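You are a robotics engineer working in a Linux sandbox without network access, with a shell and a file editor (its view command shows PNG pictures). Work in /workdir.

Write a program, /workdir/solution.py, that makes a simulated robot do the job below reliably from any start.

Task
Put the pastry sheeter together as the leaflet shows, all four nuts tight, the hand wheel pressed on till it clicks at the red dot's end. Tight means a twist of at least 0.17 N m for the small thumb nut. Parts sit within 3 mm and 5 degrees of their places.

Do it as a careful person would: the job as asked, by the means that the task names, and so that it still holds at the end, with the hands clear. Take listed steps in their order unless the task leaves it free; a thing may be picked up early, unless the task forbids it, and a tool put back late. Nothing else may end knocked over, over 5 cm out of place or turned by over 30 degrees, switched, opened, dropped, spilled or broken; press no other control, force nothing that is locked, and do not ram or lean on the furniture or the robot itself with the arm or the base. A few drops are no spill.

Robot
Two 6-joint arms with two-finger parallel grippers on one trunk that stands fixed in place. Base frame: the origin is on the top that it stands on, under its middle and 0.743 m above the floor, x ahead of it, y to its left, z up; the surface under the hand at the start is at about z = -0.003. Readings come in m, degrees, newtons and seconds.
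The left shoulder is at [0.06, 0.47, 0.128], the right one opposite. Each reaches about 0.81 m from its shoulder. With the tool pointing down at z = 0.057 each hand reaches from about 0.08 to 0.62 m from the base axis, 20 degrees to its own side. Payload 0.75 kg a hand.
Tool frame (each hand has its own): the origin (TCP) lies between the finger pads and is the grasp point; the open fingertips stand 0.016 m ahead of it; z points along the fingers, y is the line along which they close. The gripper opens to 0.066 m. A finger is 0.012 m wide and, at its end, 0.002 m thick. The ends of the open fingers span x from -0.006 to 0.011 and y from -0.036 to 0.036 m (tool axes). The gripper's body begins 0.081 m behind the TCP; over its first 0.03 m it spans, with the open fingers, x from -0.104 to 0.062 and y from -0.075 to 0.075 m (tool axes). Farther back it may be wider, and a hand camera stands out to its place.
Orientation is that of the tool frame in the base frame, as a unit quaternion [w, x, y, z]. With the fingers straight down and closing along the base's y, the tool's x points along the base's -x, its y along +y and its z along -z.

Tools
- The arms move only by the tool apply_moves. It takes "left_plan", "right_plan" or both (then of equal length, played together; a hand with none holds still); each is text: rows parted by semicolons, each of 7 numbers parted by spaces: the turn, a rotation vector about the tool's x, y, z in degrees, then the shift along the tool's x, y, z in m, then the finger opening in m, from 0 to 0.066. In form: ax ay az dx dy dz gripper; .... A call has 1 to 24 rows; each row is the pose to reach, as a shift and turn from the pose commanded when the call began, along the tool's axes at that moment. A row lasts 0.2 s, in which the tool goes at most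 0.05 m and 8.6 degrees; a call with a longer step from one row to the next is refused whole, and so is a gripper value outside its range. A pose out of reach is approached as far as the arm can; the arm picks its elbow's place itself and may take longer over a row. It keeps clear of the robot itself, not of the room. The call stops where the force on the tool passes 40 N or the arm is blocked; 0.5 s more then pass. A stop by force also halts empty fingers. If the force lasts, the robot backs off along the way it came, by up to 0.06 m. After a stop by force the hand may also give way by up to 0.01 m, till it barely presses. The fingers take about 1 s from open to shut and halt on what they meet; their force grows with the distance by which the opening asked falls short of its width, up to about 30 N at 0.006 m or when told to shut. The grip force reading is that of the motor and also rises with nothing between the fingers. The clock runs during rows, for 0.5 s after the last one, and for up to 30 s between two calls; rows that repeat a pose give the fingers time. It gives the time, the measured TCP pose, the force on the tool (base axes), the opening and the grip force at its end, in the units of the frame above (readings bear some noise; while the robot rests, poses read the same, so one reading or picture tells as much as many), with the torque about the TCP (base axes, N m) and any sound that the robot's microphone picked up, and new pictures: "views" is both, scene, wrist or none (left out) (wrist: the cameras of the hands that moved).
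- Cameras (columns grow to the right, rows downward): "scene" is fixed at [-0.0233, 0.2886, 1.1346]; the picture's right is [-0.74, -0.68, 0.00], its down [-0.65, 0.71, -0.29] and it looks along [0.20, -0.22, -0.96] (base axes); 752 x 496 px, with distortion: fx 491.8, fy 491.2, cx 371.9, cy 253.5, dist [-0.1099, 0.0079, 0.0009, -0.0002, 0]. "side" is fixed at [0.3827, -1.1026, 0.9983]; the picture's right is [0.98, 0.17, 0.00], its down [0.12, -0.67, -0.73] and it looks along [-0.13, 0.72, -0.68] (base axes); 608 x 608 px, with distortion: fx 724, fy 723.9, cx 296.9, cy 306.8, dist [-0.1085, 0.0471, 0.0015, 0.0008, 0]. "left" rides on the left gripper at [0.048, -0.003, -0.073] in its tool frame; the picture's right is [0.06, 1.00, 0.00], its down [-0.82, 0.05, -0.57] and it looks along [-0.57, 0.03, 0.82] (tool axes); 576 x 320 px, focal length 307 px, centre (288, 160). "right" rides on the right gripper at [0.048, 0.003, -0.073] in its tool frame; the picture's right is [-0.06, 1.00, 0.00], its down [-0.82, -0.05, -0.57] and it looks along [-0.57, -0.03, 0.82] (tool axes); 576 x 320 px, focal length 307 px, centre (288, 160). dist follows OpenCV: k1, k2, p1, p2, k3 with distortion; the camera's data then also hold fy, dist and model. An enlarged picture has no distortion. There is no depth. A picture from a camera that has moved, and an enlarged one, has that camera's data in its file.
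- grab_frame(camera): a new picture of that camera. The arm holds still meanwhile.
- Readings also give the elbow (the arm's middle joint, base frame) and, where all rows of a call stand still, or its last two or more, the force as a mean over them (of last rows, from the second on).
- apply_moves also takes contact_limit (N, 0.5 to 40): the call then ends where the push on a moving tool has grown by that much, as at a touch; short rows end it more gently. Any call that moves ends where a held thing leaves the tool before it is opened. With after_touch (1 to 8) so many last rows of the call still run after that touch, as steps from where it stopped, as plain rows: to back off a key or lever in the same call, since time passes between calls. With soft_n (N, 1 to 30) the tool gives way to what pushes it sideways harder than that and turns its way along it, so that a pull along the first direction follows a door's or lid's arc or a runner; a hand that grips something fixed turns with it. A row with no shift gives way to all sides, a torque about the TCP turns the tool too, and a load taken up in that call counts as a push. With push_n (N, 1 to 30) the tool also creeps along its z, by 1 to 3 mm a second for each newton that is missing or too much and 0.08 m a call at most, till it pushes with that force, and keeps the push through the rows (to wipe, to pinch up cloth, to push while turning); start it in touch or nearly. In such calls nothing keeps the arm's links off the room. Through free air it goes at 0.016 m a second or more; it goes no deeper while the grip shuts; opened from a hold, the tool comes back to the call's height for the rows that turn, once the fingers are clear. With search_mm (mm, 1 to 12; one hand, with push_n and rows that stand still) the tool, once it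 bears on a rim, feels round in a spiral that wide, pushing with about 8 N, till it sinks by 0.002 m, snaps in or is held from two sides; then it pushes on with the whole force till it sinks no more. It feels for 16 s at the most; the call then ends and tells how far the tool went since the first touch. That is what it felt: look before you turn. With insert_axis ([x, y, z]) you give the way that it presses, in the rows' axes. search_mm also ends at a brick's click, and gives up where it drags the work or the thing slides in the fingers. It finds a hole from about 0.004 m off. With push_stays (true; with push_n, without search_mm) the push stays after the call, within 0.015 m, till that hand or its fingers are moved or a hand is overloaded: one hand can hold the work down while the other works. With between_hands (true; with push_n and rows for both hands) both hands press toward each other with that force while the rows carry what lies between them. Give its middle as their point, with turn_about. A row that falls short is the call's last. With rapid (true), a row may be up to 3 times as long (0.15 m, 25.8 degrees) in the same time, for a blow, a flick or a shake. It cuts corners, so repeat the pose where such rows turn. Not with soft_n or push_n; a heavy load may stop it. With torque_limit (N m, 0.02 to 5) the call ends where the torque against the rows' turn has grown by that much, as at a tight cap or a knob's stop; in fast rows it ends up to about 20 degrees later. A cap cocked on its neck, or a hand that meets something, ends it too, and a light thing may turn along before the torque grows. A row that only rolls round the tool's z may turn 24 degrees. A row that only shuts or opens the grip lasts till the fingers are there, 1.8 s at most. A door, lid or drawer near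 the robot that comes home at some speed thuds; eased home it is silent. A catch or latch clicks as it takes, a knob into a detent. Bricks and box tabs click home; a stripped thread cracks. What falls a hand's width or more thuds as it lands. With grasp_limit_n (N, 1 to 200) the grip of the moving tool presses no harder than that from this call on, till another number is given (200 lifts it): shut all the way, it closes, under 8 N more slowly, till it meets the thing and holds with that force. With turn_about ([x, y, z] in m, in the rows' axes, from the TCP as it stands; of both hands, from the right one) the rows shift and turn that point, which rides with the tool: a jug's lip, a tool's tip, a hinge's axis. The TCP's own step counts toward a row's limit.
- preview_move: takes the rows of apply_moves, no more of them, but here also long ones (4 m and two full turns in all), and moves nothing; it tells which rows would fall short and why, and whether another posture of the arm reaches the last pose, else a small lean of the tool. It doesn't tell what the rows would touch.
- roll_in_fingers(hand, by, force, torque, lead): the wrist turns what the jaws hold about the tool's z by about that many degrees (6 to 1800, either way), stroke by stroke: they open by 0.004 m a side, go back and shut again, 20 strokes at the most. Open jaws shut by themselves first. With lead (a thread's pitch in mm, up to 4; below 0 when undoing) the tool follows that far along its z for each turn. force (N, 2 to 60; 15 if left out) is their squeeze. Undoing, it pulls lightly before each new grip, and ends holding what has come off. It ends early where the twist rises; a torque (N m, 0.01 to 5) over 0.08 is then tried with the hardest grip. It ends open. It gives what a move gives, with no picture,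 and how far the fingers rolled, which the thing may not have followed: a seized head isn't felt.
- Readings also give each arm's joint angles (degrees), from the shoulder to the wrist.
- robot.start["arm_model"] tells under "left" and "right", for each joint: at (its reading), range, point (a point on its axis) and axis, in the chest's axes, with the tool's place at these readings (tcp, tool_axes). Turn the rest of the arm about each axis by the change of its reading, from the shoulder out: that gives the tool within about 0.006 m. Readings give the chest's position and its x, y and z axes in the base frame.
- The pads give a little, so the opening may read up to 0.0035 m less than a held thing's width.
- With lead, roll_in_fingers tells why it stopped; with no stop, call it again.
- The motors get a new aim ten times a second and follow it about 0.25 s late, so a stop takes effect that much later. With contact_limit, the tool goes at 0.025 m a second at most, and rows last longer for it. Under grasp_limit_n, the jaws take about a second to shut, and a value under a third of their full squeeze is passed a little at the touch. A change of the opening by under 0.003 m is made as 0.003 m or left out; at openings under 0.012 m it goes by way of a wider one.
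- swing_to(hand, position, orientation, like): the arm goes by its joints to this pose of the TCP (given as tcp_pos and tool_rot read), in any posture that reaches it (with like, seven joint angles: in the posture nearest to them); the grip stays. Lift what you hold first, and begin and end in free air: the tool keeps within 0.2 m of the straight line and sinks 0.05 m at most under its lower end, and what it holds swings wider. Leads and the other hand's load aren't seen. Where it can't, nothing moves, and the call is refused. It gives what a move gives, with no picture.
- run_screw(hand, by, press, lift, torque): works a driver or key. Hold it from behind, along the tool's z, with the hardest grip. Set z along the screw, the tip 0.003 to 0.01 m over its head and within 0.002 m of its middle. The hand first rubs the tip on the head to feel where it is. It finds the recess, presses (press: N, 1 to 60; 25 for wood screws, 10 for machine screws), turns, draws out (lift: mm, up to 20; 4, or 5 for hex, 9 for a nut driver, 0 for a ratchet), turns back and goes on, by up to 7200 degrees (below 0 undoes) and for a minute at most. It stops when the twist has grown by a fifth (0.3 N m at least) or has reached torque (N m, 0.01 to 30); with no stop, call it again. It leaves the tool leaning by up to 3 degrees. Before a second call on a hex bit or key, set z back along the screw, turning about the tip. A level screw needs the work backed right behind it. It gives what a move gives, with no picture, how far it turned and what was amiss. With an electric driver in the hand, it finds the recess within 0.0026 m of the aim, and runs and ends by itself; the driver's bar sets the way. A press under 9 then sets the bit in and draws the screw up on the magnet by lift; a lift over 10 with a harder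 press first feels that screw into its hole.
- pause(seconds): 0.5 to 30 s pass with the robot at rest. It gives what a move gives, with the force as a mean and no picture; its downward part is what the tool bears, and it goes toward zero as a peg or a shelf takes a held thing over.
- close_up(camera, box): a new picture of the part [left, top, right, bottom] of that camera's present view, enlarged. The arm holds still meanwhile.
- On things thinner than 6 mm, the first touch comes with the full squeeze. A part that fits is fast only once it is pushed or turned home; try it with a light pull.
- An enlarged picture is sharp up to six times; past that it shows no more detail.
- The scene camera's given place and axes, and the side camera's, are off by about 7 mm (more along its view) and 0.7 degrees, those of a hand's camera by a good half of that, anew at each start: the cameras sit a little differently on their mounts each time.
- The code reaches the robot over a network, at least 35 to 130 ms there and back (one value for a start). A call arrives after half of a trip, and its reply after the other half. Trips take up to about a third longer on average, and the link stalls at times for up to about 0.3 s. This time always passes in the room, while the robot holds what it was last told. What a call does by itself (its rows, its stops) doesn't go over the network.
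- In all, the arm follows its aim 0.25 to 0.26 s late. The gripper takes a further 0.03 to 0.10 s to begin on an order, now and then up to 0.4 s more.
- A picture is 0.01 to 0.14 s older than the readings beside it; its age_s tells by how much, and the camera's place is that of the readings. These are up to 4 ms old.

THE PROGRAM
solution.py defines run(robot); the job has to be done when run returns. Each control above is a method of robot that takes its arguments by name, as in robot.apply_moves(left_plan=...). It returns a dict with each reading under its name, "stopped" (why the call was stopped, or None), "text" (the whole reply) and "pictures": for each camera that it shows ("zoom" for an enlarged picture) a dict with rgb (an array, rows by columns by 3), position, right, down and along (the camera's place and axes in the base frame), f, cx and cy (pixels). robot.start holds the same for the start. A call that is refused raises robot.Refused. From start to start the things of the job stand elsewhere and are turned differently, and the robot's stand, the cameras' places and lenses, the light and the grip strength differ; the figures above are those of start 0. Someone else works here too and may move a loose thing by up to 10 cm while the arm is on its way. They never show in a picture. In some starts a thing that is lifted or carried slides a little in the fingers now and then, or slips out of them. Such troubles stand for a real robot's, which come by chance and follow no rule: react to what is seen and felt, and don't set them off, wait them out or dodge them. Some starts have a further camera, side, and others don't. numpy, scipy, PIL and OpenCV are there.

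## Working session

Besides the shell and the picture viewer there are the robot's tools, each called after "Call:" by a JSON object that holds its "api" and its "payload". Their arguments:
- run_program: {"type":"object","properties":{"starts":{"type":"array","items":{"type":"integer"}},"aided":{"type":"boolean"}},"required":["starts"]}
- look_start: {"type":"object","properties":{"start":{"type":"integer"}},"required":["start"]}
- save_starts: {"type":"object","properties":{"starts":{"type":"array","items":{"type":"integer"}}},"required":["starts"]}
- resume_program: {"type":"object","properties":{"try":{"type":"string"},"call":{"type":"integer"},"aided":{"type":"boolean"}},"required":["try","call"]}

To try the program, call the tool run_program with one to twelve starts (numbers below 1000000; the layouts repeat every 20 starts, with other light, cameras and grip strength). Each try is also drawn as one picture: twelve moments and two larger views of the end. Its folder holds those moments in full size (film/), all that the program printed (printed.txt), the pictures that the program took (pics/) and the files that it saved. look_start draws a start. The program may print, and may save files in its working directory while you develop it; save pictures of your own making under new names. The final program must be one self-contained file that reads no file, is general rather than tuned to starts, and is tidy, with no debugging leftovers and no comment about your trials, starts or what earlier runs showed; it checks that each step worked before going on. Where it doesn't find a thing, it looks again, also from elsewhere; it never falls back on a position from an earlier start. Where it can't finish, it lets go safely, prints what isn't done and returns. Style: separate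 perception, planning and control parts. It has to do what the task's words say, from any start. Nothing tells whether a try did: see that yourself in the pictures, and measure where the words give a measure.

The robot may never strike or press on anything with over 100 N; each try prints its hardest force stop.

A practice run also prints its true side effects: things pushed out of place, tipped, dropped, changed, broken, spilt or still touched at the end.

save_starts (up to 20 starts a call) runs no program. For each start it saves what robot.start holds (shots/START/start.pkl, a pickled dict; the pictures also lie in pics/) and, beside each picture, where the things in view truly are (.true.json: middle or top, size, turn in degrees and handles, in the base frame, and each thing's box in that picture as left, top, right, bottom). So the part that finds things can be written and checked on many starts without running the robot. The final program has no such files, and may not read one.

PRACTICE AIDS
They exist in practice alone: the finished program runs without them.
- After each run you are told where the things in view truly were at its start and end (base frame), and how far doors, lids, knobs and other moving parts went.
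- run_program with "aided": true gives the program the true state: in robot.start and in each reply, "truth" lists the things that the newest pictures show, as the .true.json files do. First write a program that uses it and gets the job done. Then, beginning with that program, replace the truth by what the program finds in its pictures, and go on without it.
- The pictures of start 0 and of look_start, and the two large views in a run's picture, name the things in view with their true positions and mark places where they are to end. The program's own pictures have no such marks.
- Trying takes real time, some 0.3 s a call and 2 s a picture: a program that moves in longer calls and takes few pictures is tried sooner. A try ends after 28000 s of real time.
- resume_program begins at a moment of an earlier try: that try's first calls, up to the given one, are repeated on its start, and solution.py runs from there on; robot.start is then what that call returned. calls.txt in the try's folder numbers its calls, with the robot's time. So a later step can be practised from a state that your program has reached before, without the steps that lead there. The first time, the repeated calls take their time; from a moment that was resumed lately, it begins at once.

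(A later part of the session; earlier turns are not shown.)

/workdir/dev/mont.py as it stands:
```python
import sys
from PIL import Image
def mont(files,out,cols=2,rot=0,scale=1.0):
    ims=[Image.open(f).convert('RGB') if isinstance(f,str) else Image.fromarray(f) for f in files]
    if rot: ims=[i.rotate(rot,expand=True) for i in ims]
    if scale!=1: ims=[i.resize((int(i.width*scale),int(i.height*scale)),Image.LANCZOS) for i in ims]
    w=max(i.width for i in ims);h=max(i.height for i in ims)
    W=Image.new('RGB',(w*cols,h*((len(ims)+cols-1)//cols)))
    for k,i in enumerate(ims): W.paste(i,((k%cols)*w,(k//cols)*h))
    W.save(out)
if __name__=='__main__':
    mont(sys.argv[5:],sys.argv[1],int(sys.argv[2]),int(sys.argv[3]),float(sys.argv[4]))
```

```bash
cd /workdir && cat dev/lib.py dev/exp_head.py dev/ed.py dev/t13.py dev/x_survey.py; ls runs runs/010_start20; head -c 2500 dev/layouts.txt
```

```text
import glob, pickle, json, sys, time, os
for _f in sorted(glob.glob('/workdir/src/[a-y]_*.py')):
    exec(compile(open(_f).read(), _f, 'exec'))
from PIL import Image
sys.path.insert(0,'/workdir/dev')
from mont import mont
np.set_printoptions(precision=2, suppress=True, linewidth=170)
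def overlay(pic, groups, screens=(), up=2, img=None):
    im = cv2.resize(pic.rgb, None, fx=up, fy=up, interpolation=cv2.INTER_CUBIC) if img is None else img
    for members, where in groups:
        p,t,rim = visible_edges(pic, members, where, screens)
        px,n = drawn(pic, where, p, t)
        for a,b,r in zip(px,n,rim):
            d=b[::-1]*(1,-1)*0.8
            cv2.line(im, tuple(((a*up-0.5-d)*16).astype(int)), tuple(((a*up-0.5+d)*16).astype(int)), (255,0,255) if r else (0,255,255), 1, cv2.LINE_AA, 4)
    return im
def show(T): 
    s=to_step(T); return np.r_[s[:3]/DEG, s[3:]/MM]
def load(f): return Picture(pickle.load(open(f,'rb')))
def readlog(run):
    out=[]
    with open(f'/workdir/runs/{run}/log.pkl','rb') as f:
        while True:
            try: out.append(pickle.load(f))
            except EOFError: break
    return out
def rtcp(r,h):
    q=r[h+'_tool_rot']; return pose(Rotation.from_quat([q[1],q[2],q[3],q[0]]).as_matrix(),r[h+'_tcp_pos'])
def truth(s): return json.load(open(f'/workdir/shots/{s%20}/pics/000_scene.true.json'))['things']
def true_frame(th):
    f=[t for t in th if 'frame' in t['name']][0]
    nom={'sheeter frame':499,'flour pan':207,'steel drive roller':288.3,'white upper roller':268.3,'feed board':226.1,'finger guard':195.2}
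    k=sum(sum(t['size']) for t in th if t['name'] in nom)/sum(nom[t['name']] for t in th if t['name'] in nom)*1000
    return shift([*f['centre'][:2],f['foot_top_z'][0]])@turn(EZ,f['yaw']),k
I4=np.eye(4)
def refine_shape(make,params,views,free=None,iters=4,reach=4,cov=None,verbose=True,damp=0.5):
    """views: [picture, where, k, screens]; joint fit of shape params (mm) and per-view poses"""
    from scipy.spatial import cKDTree
    names=free or list(params); cov=spread(5,10) if cov is None else cov
    for it in range(iters):
        H=np.eye(len(names))*damp; g=np.zeros(len(names)); cache={}; sc=[]
        for v in views:
            pic,where,k,scr=v[:4]
            if k not in cache: cache[k]=[make(k,**params)]+[make(k,**{**params,n:params[n]+0.02}) for n in names]
            shs=cache[k]; M=[(shs[0],I4)]
            f=fit_edges([pic],M,v[4] if len(v)>4 else where,cov,scr,where,reaches=(reach,2)); where=v[1]=f.where; sc.append(f.score)
            m=EdgeMatches(pic,M,where,scr,reach*2); r,w,J=m.residuals(where,max(0.7,reach/(1+it)/1.5)); w=w*np.where(m.rim,1,.5)
            eye=moved(inverse(where),pic.camera[:3,3]); P=[]
            for s in shs[1:]:
                pts=s.outline(eye)[0]; d,i=cKDTree(pts).query(m.points)
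                P.append(((pts[i]-m.points)*J[:,3:]).sum(1)/0.02*(d<0.1*MM))
            P=np.array(P).T
            A=(J.T*w)@J+np.linalg.inv(cov); B=(J.T*w)@P
            H+=(P.T*w)@P-B.T@np.linalg.solve(A,B); g+=(P.T*w)@r-B.T@np.linalg.solve(A,(J.T*w)@r)
        d=np.linalg.solve(H,g)
        for n,x in zip(names,d): params[n]+=float(np.clip(x,-1.5,1.5))
        if verbose and it in (0,iters-1): print('score %.3f'%np.mean(sc),' '.join(f'{n}={params[n]:.2f}({s:.2f})' for n,s in zip(names,np.sqrt(np.diag(np.linalg.inv(H))))))
    return params
def survey_of(run):
    o=pickle.load(open(f'/workdir/runs/{run}/survey.pkl','rb'))
    return [Picture(o['scene']['pictures']['scene'])]+[Picture(t['pictures']['zoom']) for t in o['tiles']],o
NAMES={'sheeter frame':'frame','flour pan':'pan','brass bearing':'brass bearing','blue gap block':'blue block','black bearing':'black bearing','steel drive roller':'steel roller','white upper roller':'white roller','clamp bar':'bar','feed board':'board','finger guard':'guard','small thumb nut':'nut'}
def true_poses(th):
    W,k=true_frame(th); out=[]
    for t in th:
        n=t['name']
        if n not in NAMES: continue
        T=shift([*t['centre'][:2],t['foot_top_z'][0] if 'roller' not in n else t['centre'][2]])@turn(EZ,t['yaw']-(90 if 'roller' in n else 0))
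        if 'steel' in n: T=T@shift([-0.01*k,0,0])
        out.append((NAMES[n],T))
    return out,round(k,3)
import pickle
class Log:
    def __init__(s,robot):
        s.r=robot; s.start=robot.start; s.Refused=robot.Refused; s.f=open('log.pkl','wb'); s.tag=None
        pickle.dump(('start',{},robot.start,None),s.f)
    def __getattr__(s,n):
        def call(**k):
            r=getattr(s.r,n)(**k); pickle.dump((n,k,r,s.tag),s.f); s.f.flush(); return r
        return call
class Exp:
    def __init__(s,robot):
        s.r=Log(robot); d=s.last=robot.start
        s.X={h:np.linalg.inv(tcp(d,h))@cam_pose(d['pictures'][h]) for h in ('left','right')}
        s.cmd={h:tcp(d,h) for h in s.X}; s.g={h:0.066 for h in s.X}
    def swing(s,h,T):
        q=ik(h,T)
        if not q: return False
        try: s.last=s.r.swing_to(hand=h,position=list(map(float,T[:3,3])),orientation=R2q(T[:3,:3]),like=list(map(float,q[0])))
        except s.r.Refused as e: print(e); return False
        s.cmd[h]=T; return True
    def rows(s,h,Ts,g=None,**k):
        if g is not None: s.g[h]=g
        out=[]
        for T in Ts:
            D=np.linalg.inv(s.cmd[h])@T
            out.append(' '.join(f'{v:.6f}' for v in np.r_[Rot.from_matrix(D[:3,:3]).as_rotvec(degrees=True),D[:3,3],s.g[h]]))
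        s.cmd[h]=Ts[-1]
        s.last=s.r.apply_moves(**{h+'_plan':'; '.join(out)},**k); return s.last
    def lookpose(s,h,c,az,el,dist,lead=10):
        e=np.array(c)+dist*np.array([np.cos(np.radians(el))*np.cos(np.radians(az)),np.cos(np.radians(el))*np.sin(np.radians(az)),np.sin(np.radians(el))])
        z=unit(np.subtract(c,e)); x=unit(np.cross([0,0,1],z)); y=np.cross(z,x)
        return pose(np.column_stack([x,y,z])@rot([1,0,0],-lead),e)@np.linalg.inv(s.X[h])
    def zoom(s,h,p,c,size):
        v=np.linalg.inv(cam_pose(p))@np.r_[c,1]; u=p['cx']+p['f']*v[0]/v[2]; w=p['cy']+p['f']*v[1]/v[2]; H,W=p['rgb'].shape[:2]; z=min(p['f']*size/v[2]/2,H/2-.1)
        a=W/H; u=np.clip(u,z*a,W-z*a); w=np.clip(w,z,H-z)
        return s.r.close_up(camera=h,box=[float(max(0,u-z*a)),float(max(0,w-z)),float(min(W,u+z*a)),float(min(H,w+z))])
def down(p,yaw=0): return pose(rot([0,0,1],yaw)@np.diag([-1.,1,-1]),p)
def fk(h,q):
    s=1 if h=='right' else -1
    sh=lambda p:pose(np.eye(3),p); Z=lambda a:pose(rot([0,0,1],a),[0,0,0]); Y=lambda a:pose(rot([0,1,0],a),[0,0,0])
    return sh([0.06,-0.47*s,0.128])@Z(s*q[0])@Y(q[1])@sh([0.05955,0,0.3])@Y(q[2])@sh([0,0,0.3])@Z(s*q[3])@Y(q[4])@sh([0,0,0.1998])@Z(s*q[5])
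"""usage: python3 dev/ed.py <<E ... blocks:  @@ file / old / == / new ;  or  @def file name / new text (replaces a def or class, name may be Class.method)"""
import sys,re,ast
text=sys.stdin.read()
for block in re.split(r'^(?=@@ |@def |@after )',text,flags=re.M):
    if not block.strip(): continue
    head,body=block.split('\n',1); w=head.split(); f=w[1] if '/' in w[1] else [x for x in __import__('glob').glob('/workdir/src/*.py') if x.split('/')[-1].startswith(w[1])][0]; s=open(f).read()
    if w[0]=='@@':
        old,new=re.split(r'^==\n',body,flags=re.M); old=old[:-1]; new=new[:-1]
        if s.count(old)!=1: print('FAIL',f,s.count(old),old[:80]); continue
        s=s.replace(old,new)
    else:
        node=ast.parse(s)
        for n in w[2].split('.'): node=[x for x in node.body if getattr(x,'name',None)==n][0]
        L=s.split('\n'); a=min([node.lineno]+[d.lineno for d in node.decorator_list])-1; b=node.end_lineno; gapl=['']*(1 if '.' in w[2] else 2)
        new=body.rstrip('\n').split('\n') if body.strip() else []
        if w[0]=='@after': L[b:b]=gapl+new
        elif new: L[a:b]=new
        else: L[a-len(gapl):b]=[]
        s='\n'.join(L)
    open(f,'w').write(s)
exec(open('/workdir/dev/lib.py').read())
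def spun(T,span,step): return [turn(EZ,a)@T for a in np.arange(-span/2,span/2,step)]
ims=[]
for s in map(int,sys.argv[1:]):
    tp,k0=true_poses(truth(s)); t=time.time()
    v=plan_view(survey_of(f'010_start{s}')[0],(-.14,.9),(-.62,.62),-.005); S=Search(v,-.005); G=[]
    sc,kl,W=S.find_with_size('leaflet',spun(I4,30,1.5)); print(s,'leaflet',round(sc,2),kl,show(W)); S.rule_out(shape_of('leaflet',kl),W); G.append(([(shape_of('leaflet',kl),I4)],W))
    sc,k,W=S.find_with_size('frame',spun(I4,180,5)); print('frame',round(sc,2),k,k0,show(W),time.time()-t); S.rule_out(shape_of('frame',k),W); G.append(([(shape_of('frame',k),I4)],W))
    for kind,n,z,span,step,extra in [('wheel',1,35.6,360,7.5,('wheel stand',shift([-.002,0,-.0356*k]))),('guard',1,6,180,3,('guard holder',shift([0,0,-.006*k]))),('blue block',2,0,180,9,0),('board',2,0,180,4,0),('nut',4,0,1,1,0),('brass bearing',2,0,180,9,0),('black bearing',2,0,180,9,0),('white roller',1,23.9,180,3,0),('steel roller',1,23.9,360,3,0),('pan',1,0,180,3,0),('bar',2,0,180,5,0)]:
        M=[(shape_of(kind,k),I4)]+([(shape_of(extra[0],k),extra[1])] if extra else []); t=time.time()
        f=S.find(M,spun(shift([0,0,z*k*MM]),span,step),n); print('  ',kind,np.array([x.score for x in f[:n]]),np.array([x.score for x in f[n:n+1]]),'%.1fs'%(time.time()-t),end='')
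        for x in f[:n]:
            G.append((M,x.where))
            for sh,T in M: S.rule_out(sh,x.where@T)
    print(); ims.append(overlay(v,G,up=1))
mont(ims,'dev/m.png',2,0,.4)
import pickle
def plan_view(wide, tiles, xs, ys, grain):
    eye = wide.camera[:3, 3]
    size = int((ys[1] - ys[0]) / grain), int((xs[1] - xs[0]) / grain)
    data = dict(position=eye, right=-EY, down=-EX, along=-EZ, f=eye[2] / grain,
                cx=(ys[1] - eye[1]) / grain, cy=(xs[1] - eye[0]) / grain)
    return data
def run(robot):
    out={'start':robot.start}
    for h,s in (('right',-1),('left',1)):
        r=robot.swing_to(hand=h,position=[0.22,0.47*s,0.25],orientation=[0,0,1,0],like=[0,-30,0,110,0,100,0])
    out['parked']=r
    for c in robot.start['pictures']:
        out[c]=robot.grab_frame(camera=c)
    p=Picture(out['scene']['pictures']['scene']); out['tiles']=[]
    for i in range(3):
        for j in range(3):
            lo=p.size*np.array([i,j])*0.32; hi=lo+p.size*0.36-0.01
            g=p.on_level(np.array(list(itertools.product(np.linspace(lo[0],hi[0],6),np.linspace(lo[1],hi[1],6)))),0)
            if ((g[:,0]>-.1)&(g[:,0]<.72)&(abs(g[:,1])<.58)).any():
                out['tiles'].append(robot.close_up(camera='scene',box=[*map(float,lo),*map(float,hi)]))
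    pickle.dump(out,open('survey.pkl','wb'))
runs:
002_start0
003_start0
004_start0
005_start0
006_start0
006_start10
006_start3
007_start0
008_start0
009_start0
010_start20
010_start21
010_start22
010_start23

runs/010_start20:
calls.txt
film
film.png
pics
printed.txt
solution.py
survey.pkl
START 0 ['scene', 'right', 'left', 'side'] [0.2815, 0.0636, 0.2655] [0.2892, -0.2039, 0.3108] [0.0002, -0.0, 0.1282] [-0.0233  0.2886  1.1346] 491.8 (496, 752, 3) 306.6
    black bearing [0.407, -0.314, 0.008] [0.018, 0.032, 0.023] 71.0 0 [-0.003, 0.02]
    black bearing [0.543, -0.331, 0.008] [0.018, 0.032, 0.023] 10.0 0 [-0.003, 0.02]
    blue gap block [0.141, -0.154, 0.015] [0.018, 0.032, 0.036] 168.0 0 [-0.003, 0.033]
    blue gap block [0.263, -0.53, 0.015] [0.018, 0.032, 0.036] 116.0 0 [-0.003, 0.033]
    brass bearing [0.226, -0.429, 0.005] [0.018, 0.032, 0.017] -28.0 0 [-0.003, 0.014]
    brass bearing [0.403, -0.157, 0.005] [0.018, 0.032, 0.017] -148.0 0 [-0.003, 0.014]
    clamp bar [0.307, -0.167, 0.002] [0.017, 0.073, 0.009] -83.0 0 [-0.003, 0.006]
    clamp bar [0.461, -0.159, 0.002] [0.017, 0.073, 0.009] -179.0 0 [-0.003, 0.006]
    feed board [0.362, 0.475, 0.02] [0.112, 0.052, 0.047] -165.0 0 [-0.003, 0.044]
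    feed board [0.48, 0.247, 0.02] [0.112, 0.052, 0.047] 91.0 0 [-0.003, 0.044]
    finger guard [0.141, -0.023, 0.019] [0.146, 0.004, 0.033] -101.0 0 [0.002, 0.035]
    flour pan [0.368, 0.251, 0.003] [0.139, 0.043, 0.012] 101.0 0 [-0.003, 0.009]
    sheeter frame [0.304, 0.019, 0.057] [0.197, 0.15, 0.121] 77.0 0 [-0.003, 0.118]
    small thumb nut [0.335, -0.232, 0.004] [0.022, 0.022, 0.015] -125.0 0 [-0.003, 0.012]
    steel drive roller [0.111, 0.271, 0.019] [0.034, 0.034, 0.202] -34.0 90 [0.001, 0.037]
    white upper roller [0.171, 0.242, 0.019] [0.034, 0.034, 0.184] 146.0 90 [0.001, 0.037]
START 1 ['scene', 'right', 'left', 'side'] [0.2826, 0.059, 0.2659] [0.2578, -0.1295, 0.2934] [0.0001, 0.0, 0.1279] [-0.1161 -0.3893  1.4362] 619.2 (496, 752, 3) 306.6
    black bearing [0.447, -0.291, 0.002] [0.019, 0.034, 0.024] -157.0 0 [-0.01, 0.015]
    black bearing [0.456, -0.138, 0.002] [0.019, 0.034, 0.024] -164.0 0 [-0.01, 0.015]
    blue gap block [0.253, -0.225, 0.01] [0.019, 0.034, 0.039] 7.0 0 [-0.01, 0.029]
    blue gap block [0.356, -0.101, 0.01] [0.019, 0.034, 0.039] -111.0 0 [-0.01, 0.029]
    brass bearing [0.109, -0.15, -0.001] [0.019, 0.034, 0.018] 117.0 0 [-0.01, 0.008]
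    brass bearing [0.311, -0.362, -0.001] [0.019, 0.034, 0.018] 164.0 0 [-0.01, 0.008]
    clamp bar [0.387, -0.442, -0.005] [0.018, 0.078, 0.01] 156.0 0 [-0.01, 0.0]
    clamp bar [0.485, -0.055, -0.005] [0.018, 0.078, 0.01] 154.0 0 [-0.01, 0.0]
    feed board [0.578, 0.25, 0.015] [0.12, 0.056, 0.05] 103.0 0 [-0.01, 0.04]
    feed board [0.59, 0.414, 0.015
```

View /workdir/start0/pics/000_scene.png

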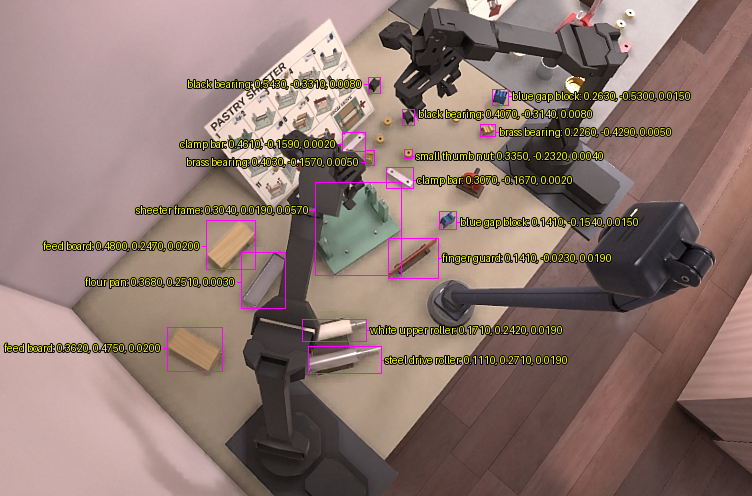

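View /workdir/start0/pics/000_side.png

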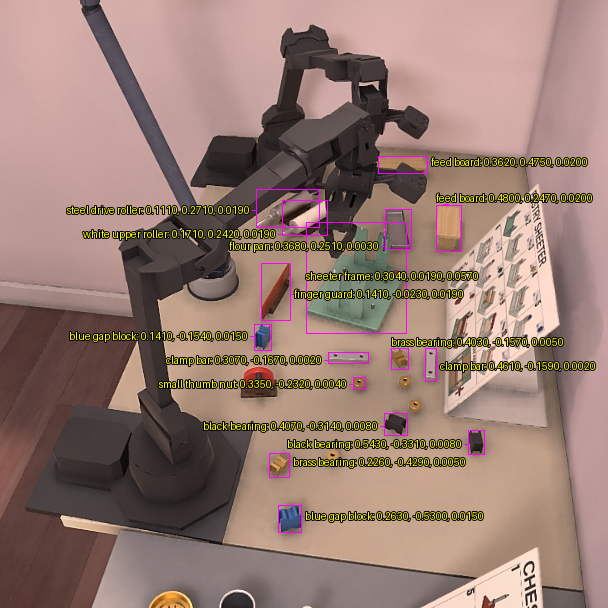

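```bash
cd /workdir; for d in runs/00*; do echo $d $(ls $d | tr '\n' ' ') $(ls $d/pics | wc -l); done; ls runs/002_start0/pics | head -40; cat dev/mont.py; cat runs/010_start20/calls.txt | head; cat runs/010_start20/printed.txt | head -30
```

```text
runs/002_start0 a_zoom.png calls.txt film film.png pics printed.txt solution.py 10
runs/003_start0 b_right.png calls.txt d_scene.png e_zoom.png f_zoom.png film film.png g_zoom.png l0_zoom.png l1_zoom.png l2_zoom.png l3_zoom.png l4_zoom.png l5_zoom.png pics printed.txt solution.py 30
runs/004_start0 calls.txt film film.png pics printed.txt solution.py v0.png v0_0.png v0_1.png v0_2.png v1.png v1_0.png v1_1.png v1_2.png v2.png v2_0.png v2_1.png v2_2.png 32
runs/005_start0 bar1.pkl bar1.png bar1_w.pkl bar1_w.png black1.pkl black1.png black1_w.pkl black1_w.png black2.pkl black2.png black2_w.pkl black2_w.png blue1.pkl blue1.png blue1_w.pkl blue1_w.png board1.pkl board1.png board1_w.pkl board1_w.png board2.pkl board2.png board2_w.pkl board2_w.png brass1.pkl brass1.png brass1_w.pkl brass1_w.png brass2.pkl brass2.png brass2_w.pkl brass2_w.png calls.txt film film.png frame1.pkl frame1.png frame1_w.pkl frame1_w.png frame2_w.pkl frame2_w.png frame3.pkl frame3.png frame3_w.pkl frame3_w.png guard1.pkl guard1.png guard1_w.pkl guard1_w.png leaf1.pkl leaf1.png leaf1_w.pkl leaf1_w.png leaf2.pkl leaf2.png leaf2_w.pkl leaf2_w.png leaf3.pkl leaf3.png leaf3_w.pkl leaf3_w.png nut1.pkl nut1.png nut1_w.pkl nut1_w.png pan.pkl pan.png pan_w.pkl pan_w.png pics printed.txt roll1.pkl roll1.png roll1_w.pkl roll1_w.png roll2_w.pkl roll2_w.png scene.pkl scene.png scene_frame.pkl scene_frame.png scene_roll.pkl scene_roll.png scene_wheel.pkl scene_wheel.png side.pkl side.png side_frame.pkl side_frame.png side_roll.pkl side_roll.png side_wheel.pkl side_wheel.png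 solution.py wheel1.pkl wheel1.png wheel1_w.pkl wheel1_w.png wheel2.pkl wheel2.png wheel2_w.pkl wheel2_w.png 104
runs/006_start0 calls.txt film film.png log.pkl pics printed.txt solution.py 228
runs/006_start10 calls.txt film film.png log.pkl pics printed.txt solution.py 220
runs/006_start3 calls.txt film film.png log.pkl pics printed.txt solution.py 160
runs/007_start0 calls.txt film film.png log.pkl pics printed.txt solution.py 8
runs/008_start0 calls.txt film film.png log.pkl out.txt pics printed.txt solution.py 8
runs/009_start0 calls.txt film film.png log.pkl out.txt pics printed.txt solution.py 334
000_left.json
000_left.png
000_right.json
000_right.png
000_scene.json
000_scene.png
000_side.json
000_side.png
001_zoom.json
001_zoom.png
import sys
from PIL import Image
def mont(files,out,cols=2,rot=0,scale=1.0):
    ims=[Image.open(f).convert('RGB') if isinstance(f,str) else Image.fromarray(f) for f in files]
    if rot: ims=[i.rotate(rot,expand=True) for i in ims]
    if scale!=1: ims=[i.resize((int(i.width*scale),int(i.height*scale)),Image.LANCZOS) for i in ims]
    w=max(i.width for i in ims);h=max(i.height for i in ims)
    W=Image.new('RGB',(w*cols,h*((len(ims)+cols-1)//cols)))
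    for k,i in enumerate(ims): W.paste(i,((k%cols)*w,(k//cols)*h))
    W.save(out)
if __name__=='__main__':
    mont(sys.argv[5:],sys.argv[1],int(sys.argv[2]),int(sys.argv[3]),float(sys.argv[4]))
1 1.8 s swing_to
2 3.9 s swing_to
3 4.0 s grab_frame
4 4.0 s grab_frame
5 4.1 s grab_frame
6 4.1 s grab_frame
7 4.2 s close_up
8 4.3 s close_up
9 4.4 s close_up
10 4.4 s close_up
```

```bash
cd /workdir && python3 dev/mont.py dev/m.png 3 180 0.8 runs/003_start0/l?_zoom.png; python3 -c "
from PIL import Image; print(Image.open('/workdir/dev/m.png').size)"; python3 dev/mont.py dev/m2.png 3 180 0.8 runs/005_start0/{wheel1,wheel2,frame1,nut1,board1,roll1}.png
```

```text
(1803, 794)
```

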